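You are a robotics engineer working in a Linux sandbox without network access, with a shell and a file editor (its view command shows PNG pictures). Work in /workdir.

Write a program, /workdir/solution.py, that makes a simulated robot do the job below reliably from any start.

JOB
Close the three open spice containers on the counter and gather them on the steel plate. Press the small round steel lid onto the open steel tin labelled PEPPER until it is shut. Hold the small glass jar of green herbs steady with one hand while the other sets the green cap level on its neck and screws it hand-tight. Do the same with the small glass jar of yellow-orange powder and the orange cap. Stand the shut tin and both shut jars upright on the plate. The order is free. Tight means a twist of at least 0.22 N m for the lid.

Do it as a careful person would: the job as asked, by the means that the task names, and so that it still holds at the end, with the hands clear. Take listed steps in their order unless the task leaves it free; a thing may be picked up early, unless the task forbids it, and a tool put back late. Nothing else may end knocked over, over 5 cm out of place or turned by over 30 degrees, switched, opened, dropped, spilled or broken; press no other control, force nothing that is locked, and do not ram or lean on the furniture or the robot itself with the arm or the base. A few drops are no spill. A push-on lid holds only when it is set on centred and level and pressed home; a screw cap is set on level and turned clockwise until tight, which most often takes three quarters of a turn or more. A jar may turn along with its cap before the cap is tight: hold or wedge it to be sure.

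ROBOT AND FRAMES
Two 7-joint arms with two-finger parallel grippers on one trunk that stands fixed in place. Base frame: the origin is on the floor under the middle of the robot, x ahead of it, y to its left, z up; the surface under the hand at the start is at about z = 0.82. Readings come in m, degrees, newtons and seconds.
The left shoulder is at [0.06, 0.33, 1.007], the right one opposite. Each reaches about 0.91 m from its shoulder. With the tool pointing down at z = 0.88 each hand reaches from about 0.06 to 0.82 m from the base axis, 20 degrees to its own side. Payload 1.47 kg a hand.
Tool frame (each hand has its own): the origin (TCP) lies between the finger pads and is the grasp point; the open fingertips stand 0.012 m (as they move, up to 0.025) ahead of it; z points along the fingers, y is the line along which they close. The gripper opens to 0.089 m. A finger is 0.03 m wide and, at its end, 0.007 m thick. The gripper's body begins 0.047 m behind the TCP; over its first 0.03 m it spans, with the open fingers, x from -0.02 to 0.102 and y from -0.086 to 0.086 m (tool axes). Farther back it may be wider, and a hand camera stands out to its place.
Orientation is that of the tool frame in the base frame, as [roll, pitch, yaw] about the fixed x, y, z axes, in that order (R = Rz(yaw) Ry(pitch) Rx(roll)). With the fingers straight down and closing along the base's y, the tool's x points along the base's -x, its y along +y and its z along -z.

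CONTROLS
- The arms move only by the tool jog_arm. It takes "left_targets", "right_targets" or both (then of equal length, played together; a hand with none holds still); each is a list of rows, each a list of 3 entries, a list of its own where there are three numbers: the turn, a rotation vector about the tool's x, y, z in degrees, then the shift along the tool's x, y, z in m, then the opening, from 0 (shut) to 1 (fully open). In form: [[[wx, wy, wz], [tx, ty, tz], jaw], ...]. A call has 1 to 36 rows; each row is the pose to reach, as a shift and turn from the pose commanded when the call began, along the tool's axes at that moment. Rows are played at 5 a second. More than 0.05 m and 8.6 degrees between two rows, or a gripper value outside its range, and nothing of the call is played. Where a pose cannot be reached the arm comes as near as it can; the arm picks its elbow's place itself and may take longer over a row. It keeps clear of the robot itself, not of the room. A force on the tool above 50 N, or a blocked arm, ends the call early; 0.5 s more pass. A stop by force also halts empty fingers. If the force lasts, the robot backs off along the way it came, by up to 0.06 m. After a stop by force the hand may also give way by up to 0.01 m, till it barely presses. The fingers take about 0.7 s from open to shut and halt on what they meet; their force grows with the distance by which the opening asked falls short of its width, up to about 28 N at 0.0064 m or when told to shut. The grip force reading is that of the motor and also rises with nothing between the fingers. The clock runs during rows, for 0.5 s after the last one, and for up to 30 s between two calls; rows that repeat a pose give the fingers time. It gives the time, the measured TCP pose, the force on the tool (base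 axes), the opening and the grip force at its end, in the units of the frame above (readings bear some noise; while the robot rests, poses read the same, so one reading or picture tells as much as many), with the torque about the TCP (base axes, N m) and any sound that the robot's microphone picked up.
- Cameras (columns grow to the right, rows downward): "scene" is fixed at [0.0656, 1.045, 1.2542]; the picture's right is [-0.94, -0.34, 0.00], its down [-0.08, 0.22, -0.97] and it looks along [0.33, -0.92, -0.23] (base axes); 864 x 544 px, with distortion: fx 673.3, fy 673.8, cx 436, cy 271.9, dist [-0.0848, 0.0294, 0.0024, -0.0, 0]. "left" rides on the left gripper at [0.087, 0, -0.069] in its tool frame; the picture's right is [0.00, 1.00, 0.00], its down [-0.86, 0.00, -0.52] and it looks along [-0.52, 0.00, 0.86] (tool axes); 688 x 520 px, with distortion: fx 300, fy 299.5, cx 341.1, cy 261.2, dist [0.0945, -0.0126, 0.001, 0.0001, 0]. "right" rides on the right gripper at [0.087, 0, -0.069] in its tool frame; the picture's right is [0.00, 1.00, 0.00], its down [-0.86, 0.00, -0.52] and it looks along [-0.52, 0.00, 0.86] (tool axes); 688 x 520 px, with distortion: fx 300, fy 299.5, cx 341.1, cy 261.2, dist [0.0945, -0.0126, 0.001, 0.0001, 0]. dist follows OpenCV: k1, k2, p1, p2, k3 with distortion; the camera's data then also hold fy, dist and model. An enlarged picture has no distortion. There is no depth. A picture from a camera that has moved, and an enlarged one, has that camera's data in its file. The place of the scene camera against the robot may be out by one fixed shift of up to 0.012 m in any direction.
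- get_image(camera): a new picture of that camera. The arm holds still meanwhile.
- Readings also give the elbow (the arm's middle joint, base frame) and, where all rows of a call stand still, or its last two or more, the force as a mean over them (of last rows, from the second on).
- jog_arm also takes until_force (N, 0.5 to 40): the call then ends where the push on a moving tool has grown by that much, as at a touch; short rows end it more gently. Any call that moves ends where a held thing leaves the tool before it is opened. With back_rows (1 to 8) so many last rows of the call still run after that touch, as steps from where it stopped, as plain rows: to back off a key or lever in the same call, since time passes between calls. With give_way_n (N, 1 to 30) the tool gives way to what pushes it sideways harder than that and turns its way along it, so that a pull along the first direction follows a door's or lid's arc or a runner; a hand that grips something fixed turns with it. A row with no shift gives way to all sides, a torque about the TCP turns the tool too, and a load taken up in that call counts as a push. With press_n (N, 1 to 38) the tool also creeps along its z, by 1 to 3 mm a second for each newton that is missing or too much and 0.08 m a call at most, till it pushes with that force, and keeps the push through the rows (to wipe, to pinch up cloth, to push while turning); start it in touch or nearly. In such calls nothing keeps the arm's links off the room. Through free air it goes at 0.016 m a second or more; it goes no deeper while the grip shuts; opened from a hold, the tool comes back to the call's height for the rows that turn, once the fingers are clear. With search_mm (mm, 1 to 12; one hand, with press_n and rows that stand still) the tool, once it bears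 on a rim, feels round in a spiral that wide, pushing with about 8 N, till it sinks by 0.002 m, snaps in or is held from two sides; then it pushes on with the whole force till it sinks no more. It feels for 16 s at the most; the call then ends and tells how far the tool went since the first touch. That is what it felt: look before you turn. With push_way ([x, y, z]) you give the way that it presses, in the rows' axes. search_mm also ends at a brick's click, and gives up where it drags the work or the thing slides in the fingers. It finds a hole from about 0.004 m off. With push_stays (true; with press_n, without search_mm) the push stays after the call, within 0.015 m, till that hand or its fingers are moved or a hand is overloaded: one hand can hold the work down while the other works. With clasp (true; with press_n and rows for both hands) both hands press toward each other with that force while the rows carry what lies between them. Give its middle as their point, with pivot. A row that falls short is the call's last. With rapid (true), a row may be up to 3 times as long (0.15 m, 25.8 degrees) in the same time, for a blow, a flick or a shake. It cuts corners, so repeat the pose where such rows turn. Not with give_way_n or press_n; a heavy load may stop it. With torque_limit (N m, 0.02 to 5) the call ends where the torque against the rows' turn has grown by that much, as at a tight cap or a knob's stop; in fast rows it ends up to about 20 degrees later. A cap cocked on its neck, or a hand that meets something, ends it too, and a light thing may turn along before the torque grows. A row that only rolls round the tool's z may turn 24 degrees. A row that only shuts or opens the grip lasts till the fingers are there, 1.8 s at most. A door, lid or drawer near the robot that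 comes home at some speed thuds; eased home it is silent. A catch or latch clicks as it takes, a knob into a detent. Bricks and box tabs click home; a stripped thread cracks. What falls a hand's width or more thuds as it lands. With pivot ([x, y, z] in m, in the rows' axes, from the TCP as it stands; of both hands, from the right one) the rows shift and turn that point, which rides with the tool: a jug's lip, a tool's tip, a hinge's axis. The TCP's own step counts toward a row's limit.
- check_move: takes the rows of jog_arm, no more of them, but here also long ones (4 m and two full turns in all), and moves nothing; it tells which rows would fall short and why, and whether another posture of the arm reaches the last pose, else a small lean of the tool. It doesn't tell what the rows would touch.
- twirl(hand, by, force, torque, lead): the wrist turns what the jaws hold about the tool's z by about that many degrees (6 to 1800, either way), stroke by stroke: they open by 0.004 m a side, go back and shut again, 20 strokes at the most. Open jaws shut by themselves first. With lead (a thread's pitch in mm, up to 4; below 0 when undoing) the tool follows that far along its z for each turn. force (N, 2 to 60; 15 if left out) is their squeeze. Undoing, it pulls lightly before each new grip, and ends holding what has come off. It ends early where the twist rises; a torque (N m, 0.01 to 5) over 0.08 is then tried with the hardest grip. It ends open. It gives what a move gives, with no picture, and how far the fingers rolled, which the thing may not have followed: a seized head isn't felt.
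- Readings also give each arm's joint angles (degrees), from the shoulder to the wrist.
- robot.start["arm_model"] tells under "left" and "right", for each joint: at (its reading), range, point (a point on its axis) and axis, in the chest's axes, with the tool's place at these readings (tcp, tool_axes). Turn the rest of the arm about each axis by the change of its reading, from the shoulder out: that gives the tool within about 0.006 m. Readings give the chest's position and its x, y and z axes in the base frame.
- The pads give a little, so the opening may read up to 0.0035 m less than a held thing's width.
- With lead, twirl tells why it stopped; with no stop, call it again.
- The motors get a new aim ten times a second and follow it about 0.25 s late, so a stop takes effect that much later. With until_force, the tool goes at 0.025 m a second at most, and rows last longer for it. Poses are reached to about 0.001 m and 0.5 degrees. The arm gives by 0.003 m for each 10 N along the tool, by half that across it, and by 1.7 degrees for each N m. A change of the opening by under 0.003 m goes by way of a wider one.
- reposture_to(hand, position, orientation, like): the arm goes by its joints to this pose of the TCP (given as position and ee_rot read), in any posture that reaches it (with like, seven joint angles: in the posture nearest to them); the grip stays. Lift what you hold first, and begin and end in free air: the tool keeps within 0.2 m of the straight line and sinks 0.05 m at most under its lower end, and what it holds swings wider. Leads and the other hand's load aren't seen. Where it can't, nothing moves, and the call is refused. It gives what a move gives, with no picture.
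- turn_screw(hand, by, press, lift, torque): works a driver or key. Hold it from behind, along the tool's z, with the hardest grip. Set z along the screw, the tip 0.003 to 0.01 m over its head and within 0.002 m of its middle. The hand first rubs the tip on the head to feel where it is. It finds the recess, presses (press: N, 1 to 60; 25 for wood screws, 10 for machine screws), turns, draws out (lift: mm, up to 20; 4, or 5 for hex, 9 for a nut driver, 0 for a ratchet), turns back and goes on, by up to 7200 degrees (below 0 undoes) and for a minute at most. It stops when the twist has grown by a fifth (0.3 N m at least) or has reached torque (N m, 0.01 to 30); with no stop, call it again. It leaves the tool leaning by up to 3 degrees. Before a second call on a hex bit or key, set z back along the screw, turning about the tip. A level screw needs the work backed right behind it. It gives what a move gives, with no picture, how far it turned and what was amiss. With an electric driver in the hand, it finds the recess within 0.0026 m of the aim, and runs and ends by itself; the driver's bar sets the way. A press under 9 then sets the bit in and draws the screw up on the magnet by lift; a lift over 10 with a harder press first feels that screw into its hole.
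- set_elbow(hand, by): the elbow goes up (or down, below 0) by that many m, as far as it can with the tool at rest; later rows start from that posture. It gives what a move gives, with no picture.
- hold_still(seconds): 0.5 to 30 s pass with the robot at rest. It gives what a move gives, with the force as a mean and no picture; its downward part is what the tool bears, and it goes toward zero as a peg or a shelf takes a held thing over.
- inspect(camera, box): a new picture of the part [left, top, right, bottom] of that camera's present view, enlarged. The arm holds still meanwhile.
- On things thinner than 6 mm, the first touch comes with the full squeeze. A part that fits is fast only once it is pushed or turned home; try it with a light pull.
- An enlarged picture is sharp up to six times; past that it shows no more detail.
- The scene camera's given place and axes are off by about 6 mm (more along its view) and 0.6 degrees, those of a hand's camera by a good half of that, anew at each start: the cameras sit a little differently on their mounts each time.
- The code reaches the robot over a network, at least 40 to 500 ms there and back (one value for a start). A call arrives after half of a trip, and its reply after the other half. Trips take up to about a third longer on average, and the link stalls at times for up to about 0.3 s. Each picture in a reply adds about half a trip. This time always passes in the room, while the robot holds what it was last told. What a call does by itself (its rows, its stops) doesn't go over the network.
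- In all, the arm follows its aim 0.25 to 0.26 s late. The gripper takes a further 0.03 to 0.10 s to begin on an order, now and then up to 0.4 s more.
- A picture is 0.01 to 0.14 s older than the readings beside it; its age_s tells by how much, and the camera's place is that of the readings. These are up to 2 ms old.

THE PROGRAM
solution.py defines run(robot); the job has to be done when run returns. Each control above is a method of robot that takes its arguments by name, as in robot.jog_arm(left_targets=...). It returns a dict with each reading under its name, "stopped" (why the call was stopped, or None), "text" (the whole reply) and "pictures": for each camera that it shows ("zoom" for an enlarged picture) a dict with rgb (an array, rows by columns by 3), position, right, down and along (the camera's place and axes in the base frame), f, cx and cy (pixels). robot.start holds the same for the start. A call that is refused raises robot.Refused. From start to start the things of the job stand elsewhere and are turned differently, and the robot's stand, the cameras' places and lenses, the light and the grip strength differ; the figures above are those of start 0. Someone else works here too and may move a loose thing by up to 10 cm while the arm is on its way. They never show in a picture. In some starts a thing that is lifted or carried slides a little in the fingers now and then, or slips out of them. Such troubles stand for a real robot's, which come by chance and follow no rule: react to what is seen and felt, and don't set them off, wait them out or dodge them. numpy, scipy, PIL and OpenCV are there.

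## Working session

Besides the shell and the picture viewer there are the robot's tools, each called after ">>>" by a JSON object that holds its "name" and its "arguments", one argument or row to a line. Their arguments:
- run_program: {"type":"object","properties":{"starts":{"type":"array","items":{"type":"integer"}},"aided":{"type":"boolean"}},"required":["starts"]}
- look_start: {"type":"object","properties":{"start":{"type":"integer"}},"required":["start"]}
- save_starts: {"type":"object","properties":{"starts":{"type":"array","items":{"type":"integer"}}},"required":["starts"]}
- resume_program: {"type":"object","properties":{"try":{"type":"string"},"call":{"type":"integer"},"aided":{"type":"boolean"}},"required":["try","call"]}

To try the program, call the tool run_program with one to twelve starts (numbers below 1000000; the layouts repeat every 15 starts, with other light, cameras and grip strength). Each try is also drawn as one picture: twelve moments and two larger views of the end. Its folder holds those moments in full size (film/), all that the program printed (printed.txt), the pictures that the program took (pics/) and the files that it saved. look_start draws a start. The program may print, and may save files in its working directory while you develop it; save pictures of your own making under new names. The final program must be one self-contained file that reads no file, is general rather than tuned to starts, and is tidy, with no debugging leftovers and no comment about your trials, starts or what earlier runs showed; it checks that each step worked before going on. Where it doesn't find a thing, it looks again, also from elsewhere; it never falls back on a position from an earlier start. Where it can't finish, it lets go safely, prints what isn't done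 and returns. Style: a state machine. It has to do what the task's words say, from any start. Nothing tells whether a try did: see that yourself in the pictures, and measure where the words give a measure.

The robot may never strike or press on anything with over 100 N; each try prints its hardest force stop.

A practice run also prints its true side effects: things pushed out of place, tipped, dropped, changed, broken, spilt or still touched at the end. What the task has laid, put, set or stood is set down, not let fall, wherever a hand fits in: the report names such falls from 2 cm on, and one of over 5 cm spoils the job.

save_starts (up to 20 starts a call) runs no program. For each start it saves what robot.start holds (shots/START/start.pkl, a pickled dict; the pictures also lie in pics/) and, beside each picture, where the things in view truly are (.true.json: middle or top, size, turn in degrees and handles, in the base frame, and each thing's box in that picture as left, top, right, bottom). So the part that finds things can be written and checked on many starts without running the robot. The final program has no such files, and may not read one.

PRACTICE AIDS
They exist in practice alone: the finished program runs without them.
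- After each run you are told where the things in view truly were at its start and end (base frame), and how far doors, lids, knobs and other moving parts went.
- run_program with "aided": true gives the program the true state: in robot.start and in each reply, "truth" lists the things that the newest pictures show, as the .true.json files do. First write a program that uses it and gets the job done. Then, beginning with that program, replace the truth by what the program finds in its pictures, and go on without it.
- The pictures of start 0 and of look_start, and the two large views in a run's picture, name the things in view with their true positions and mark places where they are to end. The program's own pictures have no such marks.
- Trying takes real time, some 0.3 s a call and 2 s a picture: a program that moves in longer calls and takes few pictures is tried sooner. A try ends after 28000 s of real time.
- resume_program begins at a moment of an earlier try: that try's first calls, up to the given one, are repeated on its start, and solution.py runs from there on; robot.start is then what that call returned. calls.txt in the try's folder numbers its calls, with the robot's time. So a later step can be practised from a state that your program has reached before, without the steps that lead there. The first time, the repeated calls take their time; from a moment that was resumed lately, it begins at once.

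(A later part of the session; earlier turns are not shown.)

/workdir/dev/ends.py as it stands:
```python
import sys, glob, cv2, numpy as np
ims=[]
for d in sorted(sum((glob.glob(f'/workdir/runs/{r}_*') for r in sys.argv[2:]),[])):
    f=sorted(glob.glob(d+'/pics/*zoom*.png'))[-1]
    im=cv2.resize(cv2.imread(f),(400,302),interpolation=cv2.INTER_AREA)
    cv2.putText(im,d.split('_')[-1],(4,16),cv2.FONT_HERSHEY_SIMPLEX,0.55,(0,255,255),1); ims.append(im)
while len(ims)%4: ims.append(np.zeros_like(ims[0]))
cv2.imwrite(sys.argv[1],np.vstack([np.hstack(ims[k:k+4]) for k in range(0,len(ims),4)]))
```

View /tmp/x038.png

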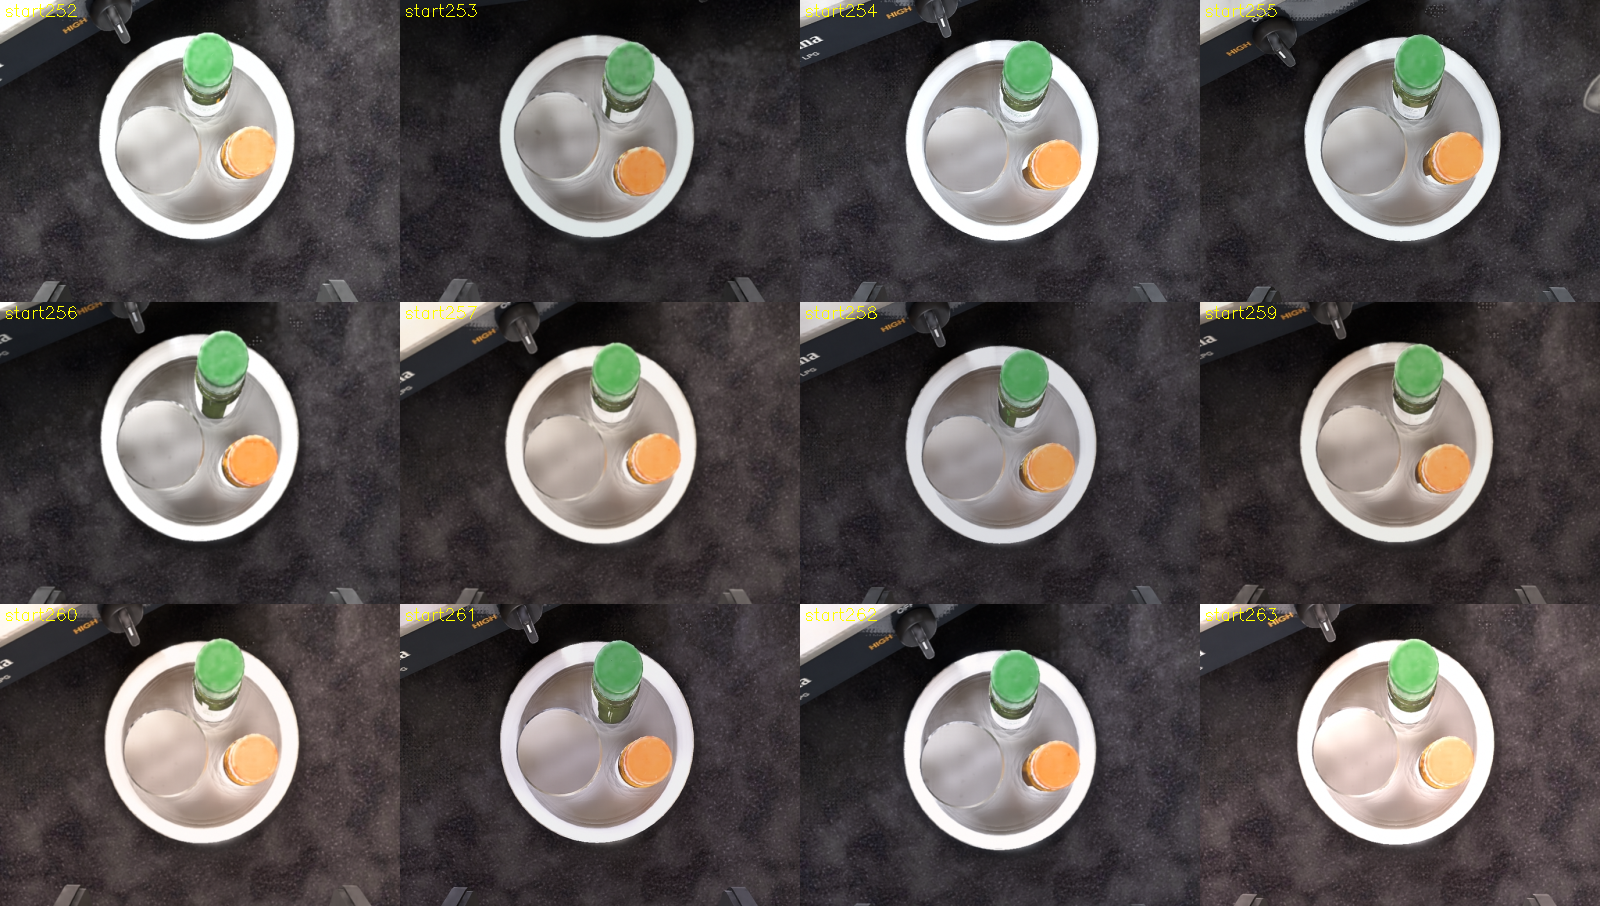

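View /workdir/runs/038_start260/film.png

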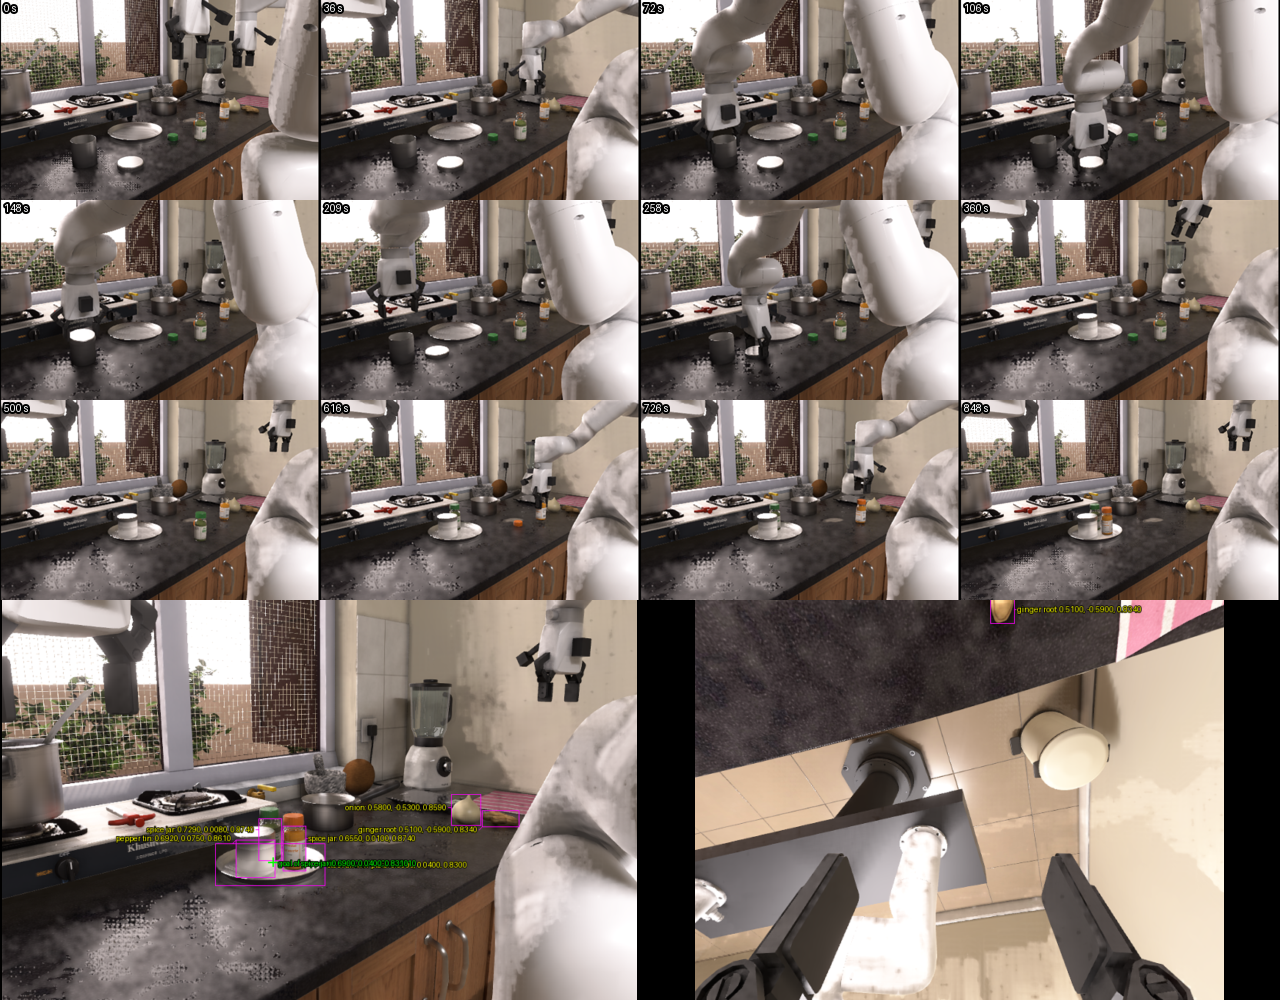

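>>> {"name": "run_program", "arguments": {
  "starts": [1512,7333,20489,48211,91007,135792,271828,314159,500001,654320,808084,999990],
  "aided": false
}}

```text
start 1512: the program ran to its end; ended at 714 s after 468 calls; force stops 0; side effects: none; picture: runs/039_start1512/film.png
truly, at the start (base frame, m): pepper tin middle [0.423, 0.089, 0.857], turned -114.0 degrees; steel dinner plate middle [0.64, 0.04, 0.83], turned -90.0 degrees; spice jar middle [0.554, -0.145, 0.87], turned -97.0 degrees; spice jar middle [0.422, -0.174, 0.87], turned 155.0 degrees; lid middle [0.5, -0.02, 0.829], turned -90.0 degrees; lid middle [0.53, -0.22, 0.829], turned -90.0 degrees; pepper tin lid middle [0.45, 0.22, 0.827], turned -90.0 degrees
truly, at the end (base frame, m): pepper tin middle [0.638, 0.077, 0.861], turned -132.0 degrees; steel dinner plate middle [0.64, 0.04, 0.83], turned -90.0 degrees; spice jar middle [0.676, 0.008, 0.874], turned -138.0 degrees; spice jar middle [0.603, 0.009, 0.874], turned -175.0 degrees; onion middle [0.53, -0.53, 0.859], turned -90.0 degrees; ginger root middle [0.46, -0.59, 0.834], turned -10.0 degrees
truly, parts that move: right burner knob turns from 0 (shut) to 180 (open) degrees: 0 at the start, 0 to 0 on the way, 0 at the end; lighter button slides from 0 (shut) to 14 (open) mm: -0 at the start, -0 to -0 on the way, -0 at the end; left burner knob turns from 0 (shut) to 180 (open) degrees: 0 at the start, 0 to 0 on the way, 0 at the end; left store cupboard door turns from 0 (shut) to 108 (open) degrees: 0 at the start, 0 to 0 on the way, 0 at the end; right pot cupboard door turns from 0 (shut) to 108 (open) degrees: 0 at the start, 0 to 0 on the way, 0 at the end; right store cupboard door turns from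 0 (shut) to 108 (open) degrees: 0 at the start, 0 to 0 on the way, 0 at the end
GATHER: the orange jar has slid down in the fingers

start 7333: the program ran to its end; ended at 624 s after 452 calls; force stops 0; side effects: none; picture: runs/039_start7333/film.png
truly, at the start (base frame, m): pepper tin middle [0.582, 0.083, 0.857], turned -34.0 degrees; steel dinner plate middle [0.638, 0.274, 0.83], turned 1.0 degrees; spice jar middle [0.379, 0.101, 0.87], turned 21.0 degrees; spice jar middle [0.353, -0.188, 0.87], turned -176.0 degrees; pepper tin lid middle [0.45, 0.32, 0.827], turned -90.0 degrees; lid middle [0.53, -0.12, 0.829], turned -90.0 degrees; lid middle [0.5, 0.08, 0.829], turned -90.0 degrees; onion middle [0.53, -0.43, 0.859], turned -90.0 degrees; right burner knob middle [0.766, 0.159, 0.873], turned to 0.0 degrees (shut 0.0, open 180.0)
truly, at the end (base frame, m): pepper tin middle [0.638, 0.31, 0.861], turned 11.0 degrees; steel dinner plate middle [0.638, 0.274, 0.83], turned 1.0 degrees; spice jar middle [0.675, 0.241, 0.874], turned -7.0 degrees; spice jar middle [0.601, 0.242, 0.874], turned -108.0 degrees; ginger root middle [0.46, -0.49, 0.834], turned -10.0 degrees; onion middle [0.53, -0.43, 0.859], turned -90.0 degrees; pepper tin lid middle [0.638, 0.31, 0.895], turned -50.0 degrees; lid middle [0.601, 0.242, 0.919], turned -4.0 degrees; dish cloth middle [0.501, -0.771, 0.821], its own corners [[0.325, -0.635, 0.821], [0.365, -0.936, 0.821], [0.667, -0.902, 0.821], [0.627, -0.602, 0.821]], 100% lying open
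truly, parts that move: right burner knob turns from 0 (shut) to 180 (open) degrees: 0 at the start, 0 to 0 on the way, 0 at the end; kitchen scale tare button slides from 0 (shut) to 2 (open) mm: -0 at the start, -0 to -0 on the way, -0 at the end; lighter button slides from 0 (shut) to 14 (open) mm: -0 at the start, -0 to -0 on the way, -0 at the end; left burner knob turns from 0 (shut) to 180 (open) degrees: 0 at the start, 0 to 0 on the way, 0 at the end

start 20489: the program ran to its end; ended at 587 s after 378 calls; force stops 0; side effects: none; picture: runs/039_start20489/film.png
truly, at the start (base frame, m): pepper tin middle [0.559, 0.31, 0.857], turned -81.0 degrees; steel dinner plate middle [0.64, 0.14, 0.83], turned -90.0 degrees; spice jar middle [0.433, 0.01, 0.87], turned -103.0 degrees; spice jar middle [0.43, -0.139, 0.87], turned -36.0 degrees; lid middle [0.53, -0.12, 0.829], turned -90.0 degrees; lid middle [0.5, 0.08, 0.829], turned -90.0 degrees; pepper tin lid middle [0.45, 0.32, 0.827], turned -90.0 degrees; onion middle [0.53, -0.43, 0.859], turned -90.0 degrees
truly, at the end (base frame, m): pepper tin middle [0.64, 0.177, 0.861], turned -92.0 degrees; steel dinner plate middle [0.64, 0.14, 0.83], turned -90.0 degrees; spice jar middle [0.678, 0.108, 0.874], turned -121.0 degrees; spice jar middle [0.603, 0.109, 0.874], turned 34.0 degrees; ginger root middle [0.46, -0.49, 0.834], turned -10.0 degrees; onion middle [0.53, -0.43, 0.859], turned -90.0 degrees; garlic bulb middle [0.56, -0.5, 0.846], turned -50.0 degrees; kitchen scale tare button middle [0.644, -0.625, 0.839], slid to -0.0 (shut 0.0, open 0.002); dish cloth middle [0.501, -0.771, 0.821], its own corners [[0.325, -0.635, 0.821], [0.365, -0.936, 0.821],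 [0.667, -0.901, 0.821], [0.627, -0.601, 0.821]], 100% lying open
truly, parts that move: right burner knob turns from 0 (shut) to 180 (open) degrees: 0 at the start, 0 to 0 on the way, 0 at the end; kitchen scale tare button slides from 0 (shut) to 2 (open) mm: -0 at the start, -0 to -0 on the way, -0 at the end; lighter button slides from 0 (shut) to 14 (open) mm: -0 at the start, -0 to -0 on the way, -0 at the end; left burner knob turns from 0 (shut) to 180 (open) degrees: 0 at the start, 0 to 0 on the way, 0 at the end; left store cupboard door turns from 0 (shut) to 108 (open) degrees: 0 at the start, 0 to 0 on the way, 0 at the end; right store cupboard door turns from 0 (shut) to 108 (open) degrees: 0 at the start, 0 to 0 on the way, 0 at the end

start 48211: the program ran to its end; ended at 651 s after 403 calls; force stops 0; side effects: none; picture: runs/039_start48211/film.png
truly, at the start (base frame, m): pepper tin middle [0.359, 0.135, 0.857], turned 24.0 degrees; steel dinner plate middle [0.59, 0.14, 0.83], turned -90.0 degrees; spice jar middle [0.356, -0.032, 0.87], turned 46.0 degrees; spice jar middle [0.415, -0.275, 0.87], turned 123.0 degrees; lid middle [0.48, -0.12, 0.829], turned -90.0 degrees; pepper tin lid middle [0.4, 0.32, 0.827], turned -90.0 degrees; lid middle [0.45, 0.08, 0.829], turned -90.0 degrees; onion middle [0.48, -0.43, 0.859], turned -90.0 degrees; ginger root middle [0.41, -0.49, 0.834], turned -10.0 degrees
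truly, at the end (base frame, m): pepper tin middle [0.589, 0.176, 0.861], turned 41.0 degrees; steel dinner plate middle [0.59, 0.14, 0.83], turned -90.0 degrees; spice jar middle [0.628, 0.109, 0.874], turned 39.0 degrees; spice jar middle [0.553, 0.108, 0.874], turned 157.0 degrees; ginger root middle [0.41, -0.49, 0.834], turned -10.0 degrees; onion middle [0.48, -0.43, 0.859], turned -90.0 degrees; garlic bulb middle [0.51, -0.5, 0.846], turned -50.0 degrees; kitchen scale tare button middle [0.594, -0.625, 0.839], slid to -0.0 (shut 0.0, open 0.002); dish cloth middle [0.451, -0.771, 0.821], its own corners [[0.275, -0.635, 0.821], [0.315, -0.936, 0.821], [0.617, -0.902, 0.821], [0.577, -0.602, 0.821]], 100% lying open
truly, parts that move: right burner knob turns from 0 (shut) to 180 (open) degrees: 0 at the start, 0 to 0 on the way, 0 at the end; lighter button slides from 0 (shut) to 14 (open) mm: -0 at the start, -0 to -0 on the way, -0 at the end; kitchen scale tare button slides from 0 (shut) to 2 (open) mm: -0 at the start, -0 to -0 on the way, -0 at the end; left burner knob turns from 0 (shut) to 180 (open) degrees: 0 at the start, 0 to 0 on the way, 0 at the end

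start 91007: the program ran to its end; ended at 804 s after 512 calls; force stops 0; side effects: none; picture: runs/039_start91007/film.png
truly, at the start (base frame, m): pepper tin middle [0.395, 0.005, 0.857], turned -39.0 degrees; steel dinner plate middle [0.64, 0.04, 0.83], turned -90.0 degrees; spice jar middle [0.445, -0.12, 0.87], turned -48.0 degrees; spice jar middle [0.386, -0.498, 0.87], turned -177.0 degrees; lid middle [0.5, -0.02, 0.829], turned -90.0 degrees; lid middle [0.53, -0.22, 0.829], turned -90.0 degrees; pepper tin lid middle [0.45, 0.22, 0.827], turned -90.0 degrees; onion middle [0.53, -0.53, 0.859], turned -90.0 degrees; right burner knob middle [0.766, 0.059, 0.873], turned to 0.0 degrees (shut 0.0, open 180.0); ginger root middle [0.46, -0.59, 0.834], turned -10.0 degrees
truly, at the end (base frame, m): pepper tin middle [0.639, 0.074, 0.861], turned -60.0 degrees; steel dinner plate middle [0.64, 0.04, 0.83], turned -90.0 degrees; spice jar middle [0.678, 0.007, 0.874], turned -57.0 degrees; spice jar middle [0.603, 0.011, 0.874], turned -125.0 degrees; onion middle [0.53, -0.53, 0.859], turned -90.0 degrees; ginger root middle [0.46, -0.59, 0.834], turned -10.0 degrees; garlic bulb middle [0.56, -0.6, 0.846], turned -50.0 degrees
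truly, parts that move: right burner knob turns from 0 (shut) to 180 (open) degrees: 0 at the start, 0 to 0 on the way, 0 at the end; lighter button slides from 0 (shut) to 14 (open) mm: -0 at the start, -0 to -0 on the way, -0 at the end; left burner knob turns from 0 (shut) to 180 (open) degrees: 0 at the start, 0 to 0 on the way, 0 at the end; left store cupboard door turns from 0 (shut) to 108 (open) degrees: 0 at the start, 0 to 0 on the way, 0 at the end; right pot cupboard door turns from 0 (shut) to 108 (open) degrees: 0 at the start, 0 to 0 on the way, 0 at the end; right store cupboard door turns from 0 (shut) to 108 (open) degrees: 0 at the start, 0 to 0 on the way, 0 at the end; kitchen scale tare button slides from 0 (shut) to 2 (open) mm: -0 at the start, -0 to -0 on the way, -0 at the end; top right drawer unit drawer slides from 0 (shut) to 475 (open) mm: 0 at the start, 0 to 0 on the way, 0 at the end
GATHER: the orange jar has slid down in the fingers

start 135792: the program ran to its end; ended at 633 s after 408 calls; force stops 0; side effects: none; picture: runs/039_start135792/film.png
truly, at the start (base frame, m): pepper tin middle [0.423, 0.089, 0.857], turned -114.0 degrees; steel dinner plate middle [0.64, 0.04, 0.83], turned -90.0 degrees; spice jar middle [0.554, -0.145, 0.87], turned -97.0 degrees; spice jar middle [0.422, -0.174, 0.87], turned 155.0 degrees; pepper tin lid middle [0.45, 0.22, 0.827], turned -90.0 degrees; lid middle [0.5, -0.02, 0.829], turned -90.0 degrees; lid middle [0.53, -0.22, 0.829], turned -90.0 degrees
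truly, at the end (base frame, m): pepper tin middle [0.642, 0.076, 0.861], turned -134.0 degrees; steel dinner plate middle [0.64, 0.04, 0.83], turned -90.0 degrees; spice jar middle [0.68, 0.009, 0.874], turned -149.0 degrees; spice jar middle [0.605, 0.009, 0.874], turned 174.0 degrees; onion middle [0.53, -0.53, 0.859], turned -90.0 degrees; ginger root middle [0.46, -0.59, 0.834], turned -10.0 degrees
truly, parts that move: right burner knob turns from 0 (shut) to 180 (open) degrees: 0 at the start, 0 to 0 on the way, 0 at the end; lighter button slides from 0 (shut) to 14 (open) mm: -0 at the start, -0 to -0 on the way, -0 at the end; left burner knob turns from 0 (shut) to 180 (open) degrees: 0 at the start, 0 to 0 on the way, 0 at the end; left store cupboard door turns from 0 (shut) to 108 (open) degrees: 0 at the start, 0 to 0 on the way, 0 at the end; right store cupboard door turns from 0 (shut) to 108 (open) degrees: 0 at the start, 0 to 0 on the way, 0 at the end

start 271828: the program ran to its end; ended at 616 s after 439 calls; force stops 0; side effects: none; picture: runs/039_start271828/film.png
truly, at the start (base frame, m): pepper tin middle [0.582, 0.083, 0.857], turned -34.0 degrees; steel dinner plate middle [0.638, 0.274, 0.83], turned 1.0 degrees; spice jar middle [0.379, 0.101, 0.87], turned 21.0 degrees; spice jar middle [0.353, -0.188, 0.87], turned -176.0 degrees; lid middle [0.53, -0.12, 0.829], turned -90.0 degrees; pepper tin lid middle [0.45, 0.32, 0.827], turned -90.0 degrees; lid middle [0.5, 0.08, 0.829], turned -90.0 degrees; onion middle [0.53, -0.43, 0.859], turned -90.0 degrees
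truly, at the end (base frame, m): pepper tin middle [0.638, 0.309, 0.861], turned 11.0 degrees; steel dinner plate middle [0.638, 0.274, 0.83], turned 1.0 degrees; spice jar middle [0.674, 0.242, 0.874], turned -3.0 degrees; spice jar middle [0.598, 0.241, 0.874], turned -109.0 degrees; ginger root middle [0.46, -0.49, 0.834], turned -10.0 degrees; onion middle [0.53, -0.43, 0.859], turned -90.0 degrees; garlic bulb middle [0.56, -0.5, 0.846], turned -50.0 degrees; lid middle [0.598, 0.241, 0.919], turned -5.0 degrees; pepper tin lid middle [0.638, 0.309, 0.895], turned -49.0 degrees; kitchen scale tare button middle [0.644, -0.625, 0.839], slid to -0.0 (shut 0.0, open 0.002); dish cloth middle [0.501, -0.771, 0.821], its own corners [[0.325, -0.635, 0.821], [0.365, -0.936, 0.821], [0.667, -0.902, 0.821], [0.627, -0.602, 0.821]], 100% lying open
truly, parts that move: right burner knob turns from 0 (shut) to 180 (open) degrees: 0 at the start, 0 to 0 on the way, 0 at the end; kitchen scale tare button slides from 0 (shut) to 2 (open) mm: -0 at the start, -0 to -0 on the way, -0 at the end; lighter button slides from 0 (shut) to 14 (open) mm: -0 at the start, -0 to -0 on the way, -0 at the end; left burner knob turns from 0 (shut) to 180 (open) degrees: 0 at the start, 0 to 0 on the way, 0 at the end

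start 314159: the program ran to its end; ended at 646 s after 373 calls; force stops 0; side effects: none; picture: runs/039_start314159/film.png
truly, at the start (base frame, m): pepper tin middle [0.559, 0.31, 0.857], turned -81.0 degrees; steel dinner plate middle [0.64, 0.14, 0.83], turned -90.0 degrees; spice jar middle [0.433, 0.01, 0.87], turned -103.0 degrees; spice jar middle [0.43, -0.139, 0.87], turned -36.0 degrees; pepper tin lid middle [0.45, 0.32, 0.827], turned -90.0 degrees; lid middle [0.53, -0.12, 0.829], turned -90.0 degrees; lid middle [0.5, 0.08, 0.829], turned -90.0 degrees
truly, at the end (base frame, m): pepper tin middle [0.641, 0.177, 0.861], turned -94.0 degrees; steel dinner plate middle [0.64, 0.14, 0.83], turned -90.0 degrees; spice jar middle [0.679, 0.108, 0.874], turned -122.0 degrees; spice jar middle [0.603, 0.11, 0.874], turned 33.0 degrees; ginger root middle [0.46, -0.49, 0.834], turned -10.0 degrees; onion middle [0.53, -0.43, 0.859], turned -90.0 degrees; garlic bulb middle [0.56, -0.5, 0.846], turned -50.0 degrees; kitchen scale tare button middle [0.644, -0.625, 0.839], slid to -0.0 (shut 0.0, open 0.002); dish cloth middle [0.501, -0.771, 0.821], its own corners [[0.325, -0.635, 0.821], [0.365, -0.936, 0.821], [0.667, -0.902, 0.821], [0.627, -0.602, 0.821]], 100% lying open
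truly, parts that move: right burner knob turns from 0 (shut) to 180 (open) degrees: 0 at the start, 0 to 0 on the way, 0 at the end; kitchen scale tare button slides from 0 (shut) to 2 (open) mm: -0 at the start, -0 to -0 on the way, -0 at the end; lighter button slides from 0 (shut) to 14 (open) mm: -0 at the start, -0 to -0 on the way, -0 at the end; left burner knob turns from 0 (shut) to 180 (open) degrees: 0 at the start, 0 to 0 on the way, 0 at the end; right pot cupboard door turns from 0 (shut) to 108 (open) degrees: 0 at the start, 0 to 0 on the way, 0 at the end; left store cupboard door turns from 0 (shut) to 108 (open) degrees: 0 at the start, 0 to 0 on the way, 0 at the end; right store cupboard door turns from 0 (shut) to 108 (open) degrees: 0 at the start, 0 to 0 on the way, 0 at the end

start 500001: the program ran to its end; ended at 573 s after 388 calls; force stops 0; side effects: none; picture: runs/039_start500001/film.png
truly, at the start (base frame, m): pepper tin middle [0.396, 0.102, 0.857], turned 43.0 degrees; steel dinner plate middle [0.64, 0.09, 0.83], turned -90.0 degrees; spice jar middle [0.516, -0.1, 0.87], turned 91.0 degrees; spice jar middle [0.487, -0.265, 0.87], turned 72.0 degrees; pepper tin lid middle [0.45, 0.27, 0.827], turned -90.0 degrees; lid middle [0.5, 0.03, 0.829], turned -90.0 degrees; lid middle [0.53, -0.17, 0.829], turned -90.0 degrees; right burner knob middle [0.766, 0.109, 0.873], turned to 0.0 degrees (shut 0.0, open 180.0); lighter button middle [0.817, 0.268, 0.916], slid to -0.0 (shut 0.0, open 0.014)
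truly, at the end (base frame, m): pepper tin middle [0.638, 0.127, 0.861], turned 26.0 degrees; steel dinner plate middle [0.64, 0.09, 0.83], turned -90.0 degrees; spice jar middle [0.676, 0.058, 0.874], turned 68.0 degrees; spice jar middle [0.602, 0.058, 0.874], turned 112.0 degrees; ginger root middle [0.46, -0.54, 0.834], turned -10.0 degrees; onion middle [0.53, -0.48, 0.859], turned -90.0 degrees
truly, parts that move: right burner knob turns from 0 (shut) to 180 (open) degrees: 0 at the start, 0 to 0 on the way, 0 at the end; lighter button slides from 0 (shut) to 14 (open) mm: -0 at the start, -0 to -0 on the way, -0 at the end; left burner knob turns from 0 (shut) to 180 (open) degrees: 0 at the start, 0 to 0 on the way, 0 at the end; kitchen scale tare button slides from 0 (shut) to 2 (open) mm: -0 at the start, -0 to -0 on the way, -0 at the end

start 654320: the program ran to its end; ended at 681 s after 386 calls; force stops 0; side effects: none; picture: runs/039_start654320/film.png
truly, at the start (base frame, m): pepper tin middle [0.61, 0.302, 0.857], turned 66.0 degrees; steel dinner plate middle [0.69, 0.04, 0.83], turned -90.0 degrees; spice jar middle [0.474, -0.084, 0.87], turned -90.0 degrees; spice jar middle [0.547, -0.384, 0.87], turned 155.0 degrees; pepper tin lid middle [0.5, 0.22, 0.827], turned -90.0 degrees; lid middle [0.55, -0.02, 0.829], turned -90.0 degrees; lid middle [0.58, -0.22, 0.829], turned -90.0 degrees
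truly, at the end (base frame, m): pepper tin middle [0.69, 0.075, 0.861], turned 47.0 degrees; steel dinner plate middle [0.69, 0.04, 0.83], turned -90.0 degrees; spice jar middle [0.725, 0.006, 0.874], turned -111.0 degrees; spice jar middle [0.654, 0.008, 0.874], turned -158.0 degrees; ginger root middle [0.51, -0.59, 0.834], turned -10.0 degrees; onion middle [0.58, -0.53, 0.859], turned -90.0 degrees
truly, parts that move: right burner knob turns from 0 (shut) to 180 (open) degrees: 0 at the start, 0 to 0 on the way, 0 at the end; lighter button slides from 0 (shut) to 14 (open) mm: -0 at the start, -0 to -0 on the way, -0 at the end; left burner knob turns from 0 (shut) to 180 (open) degrees: 0 at the start, 0 to 0 on the way, 0 at the end; right pot cupboard door turns from 0 (shut) to 108 (open) degrees: 0 at the start, 0 to 0 on the way, 0 at the end; left store cupboard door turns from 0 (shut) to 108 (open) degrees: 0 at the start, 0 to 0 on the way, 0 at the end; right store cupboard door turns from 0 (shut) to 108 (open) degrees: 0 at the start, 0 to 0 on the way, 0 at the end

start 808084: the program ran to its end; ended at 731 s after 384 calls; force stops 0; side effects: none; picture: runs/039_start808084/film.png
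truly, at the start (base frame, m): pepper tin middle [0.585, 0.344, 0.857], turned -148.0 degrees; steel dinner plate middle [0.64, 0.14, 0.83], turned -90.0 degrees; spice jar middle [0.434, 0.013, 0.87], turned -50.0 degrees; spice jar middle [0.4, -0.345, 0.87], turned -115.0 degrees; lid middle [0.53, -0.12, 0.829], turned -90.0 degrees; lid middle [0.5, 0.08, 0.829], turned -90.0 degrees; pepper tin lid middle [0.45, 0.32, 0.827], turned -90.0 degrees
truly, at the end (base frame, m): pepper tin middle [0.64, 0.174, 0.861], turned -165.0 degrees; steel dinner plate middle [0.64, 0.14, 0.83], turned -90.0 degrees; spice jar middle [0.676, 0.108, 0.874], turned -70.0 degrees; spice jar middle [0.6, 0.107, 0.874], turned -41.0 degrees; ginger root middle [0.46, -0.49, 0.834], turned -10.0 degrees; onion middle [0.53, -0.43, 0.859], turned -90.0 degrees; garlic bulb middle [0.56, -0.5, 0.846], turned -50.0 degrees; kitchen scale tare button middle [0.644, -0.625, 0.839], slid to -0.0 (shut 0.0, open 0.002); dish cloth middle [0.501, -0.771, 0.821], its own corners [[0.325, -0.635, 0.821], [0.365, -0.936, 0.821], [0.667, -0.902, 0.821], [0.627, -0.602, 0.821]], 100% lying open
truly, parts that move: right burner knob turns from 0 (shut) to 180 (open) degrees: 0 at the start, 0 to 0 on the way, 0 at the end; kitchen scale tare button slides from 0 (shut) to 2 (open) mm: -0 at the start, -0 to -0 on the way, -0 at the end; left burner knob turns from 0 (shut) to 180 (open) degrees: 0 at the start, 0 to 0 on the way, 0 at the end; right pot cupboard door turns from 0 (shut) to 108 (open) degrees: 0 at the start, 0 to 0 on the way, 0 at the end; left store cupboard door turns from 0 (shut) to 108 (open) degrees: 0 at the start, 0 to 0 on the way, 0 at the end; right store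 cupboard door turns from 0 (shut) to 108 (open) degrees: 0 at the start, 0 to 0 on the way, 0 at the end; top right drawer unit drawer slides from 0 (shut) to 475 (open) mm: 0 at the start, 0 to 0 on the way, 0 at the end

start 999990: the program ran to its end; ended at 659 s after 403 calls; force stops 0; side effects: none; picture: runs/039_start999990/film.png
truly, at the start (base frame, m): pepper tin middle [0.429, 0.116, 0.857], turned 174.0 degrees; steel dinner plate middle [0.692, 0.041, 0.83], turned -3.0 degrees; spice jar middle [0.434, -0.005, 0.87], turned 179.0 degrees; spice jar middle [0.443, -0.289, 0.87], turned -103.0 degrees; lid middle [0.58, -0.17, 0.829], turned -90.0 degrees; lid middle [0.55, 0.03, 0.829], turned -90.0 degrees; pepper tin lid middle [0.5, 0.27, 0.827], turned -90.0 degrees
truly, at the end (base frame, m): pepper tin middle [0.693, 0.077, 0.861], turned -177.0 degrees; steel dinner plate middle [0.692, 0.041, 0.83], turned -3.0 degrees; spice jar middle [0.73, 0.008, 0.874], turned 156.0 degrees; spice jar middle [0.657, 0.011, 0.874], turned -40.0 degrees; ginger root middle [0.51, -0.54, 0.834], turned -10.0 degrees; onion middle [0.58, -0.48, 0.859], turned -90.0 degrees
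truly, parts that move: right burner knob turns from 0 (shut) to 180 (open) degrees: 0 at the start, 0 to 0 on the way, 0 at the end; lighter button slides from 0 (shut) to 14 (open) mm: -0 at the start, -0 to -0 on the way, -0 at the end; left burner knob turns from 0 (shut) to 180 (open) degrees: 0 at the start, 0 to 0 on the way, 0 at the end; left store cupboard door turns from 0 (shut) to 108 (open) degrees: 0 at the start, 0 to 0 on the way, 0 at the end; right store cupboard door turns from 0 (shut) to 108 (open) degrees: 0 at the start, 0 to 0 on the way, 0 at the end
```

```bash
cd /workdir; python dev/ends.py /tmp/x039.png 039; md5sum solution.py dev/final_b.py; md5sum runs/03[789]_*/solution.py | cut -d' ' -f1 | sort | uniq -c; grep -H . runs/03[789]_*/printed.txt; grep -nE "open\(|pickle|truth|\.json|import os|debug|TODO" solution.py
```

```text
768fc356fb76ad3739fe5d00778ab43c  solution.py
768fc356fb76ad3739fe5d00778ab43c  dev/final_b.py
     36 768fc356fb76ad3739fe5d00778ab43c
runs/037_start240/printed.txt:GATHER: the green jar has slid down in the fingers
runs/037_start241/printed.txt:GATHER: the orange jar has slid down in the fingers
runs/038_start257/printed.txt:GATHER: the green jar has slid down in the fingers
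runs/038_start260/printed.txt:SET_LID: the lid does not go onto the tin
runs/038_start260/printed.txt:MAKE_ROOM: the orange jar has slid down in the fingers
runs/038_start260/printed.txt:GATHER: the orange jar has slid down in the fingers
runs/038_start263/printed.txt:GATHER: the green jar has slid down in the fingers
runs/039_start1512/printed.txt:GATHER: the orange jar has slid down in the fingers
runs/039_start91007/printed.txt:GATHER: the orange jar has slid down in the fingers
```

View /tmp/x039.png

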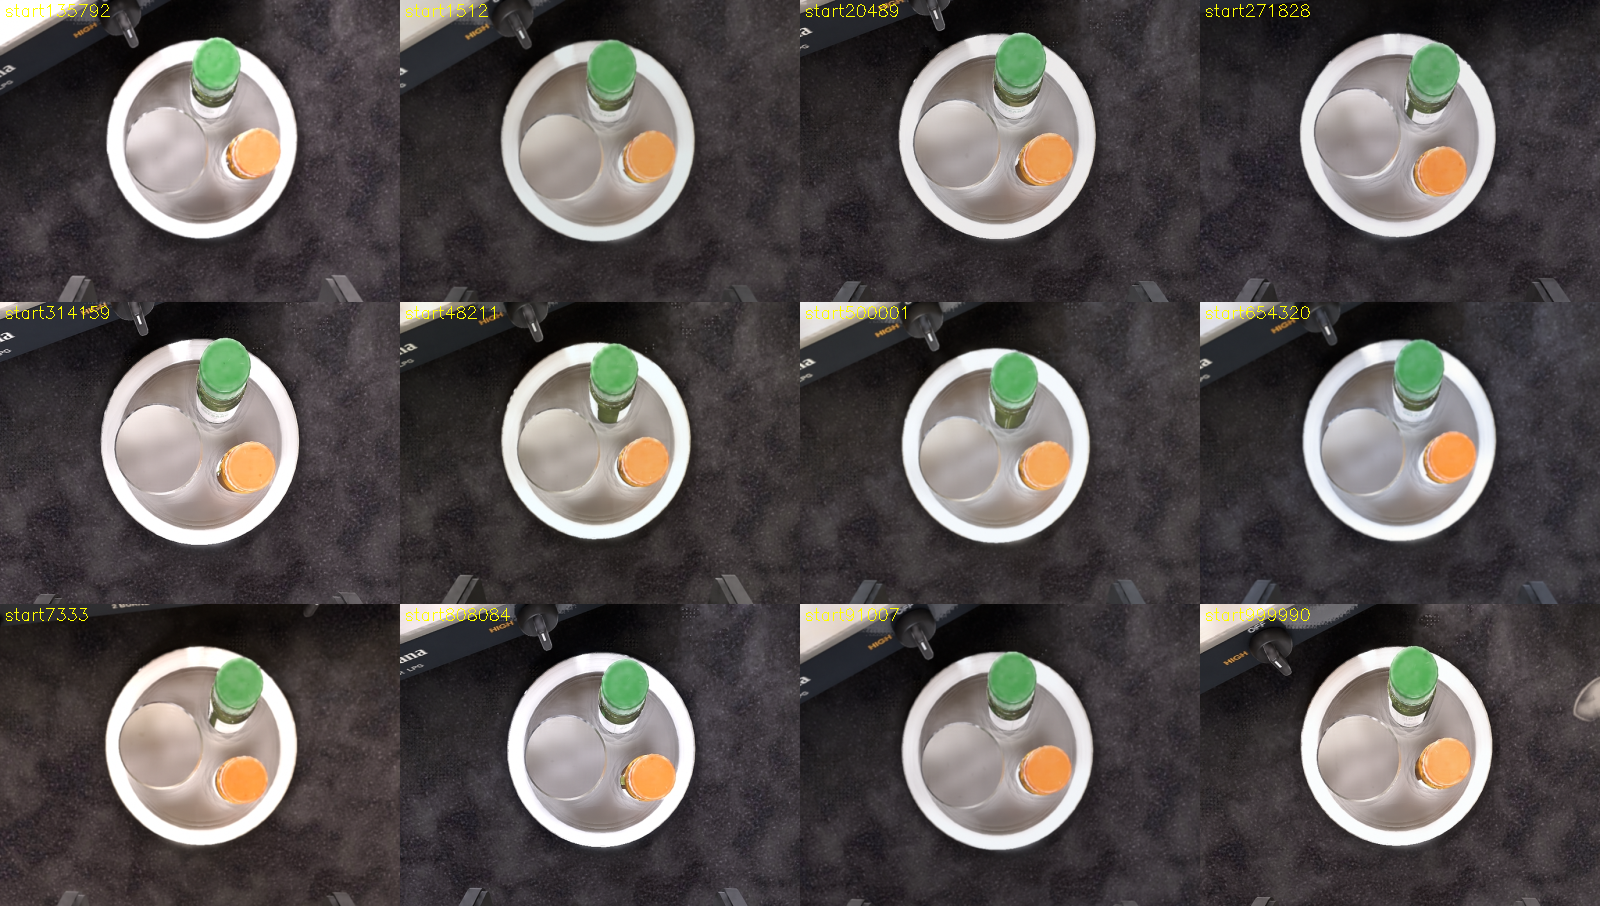

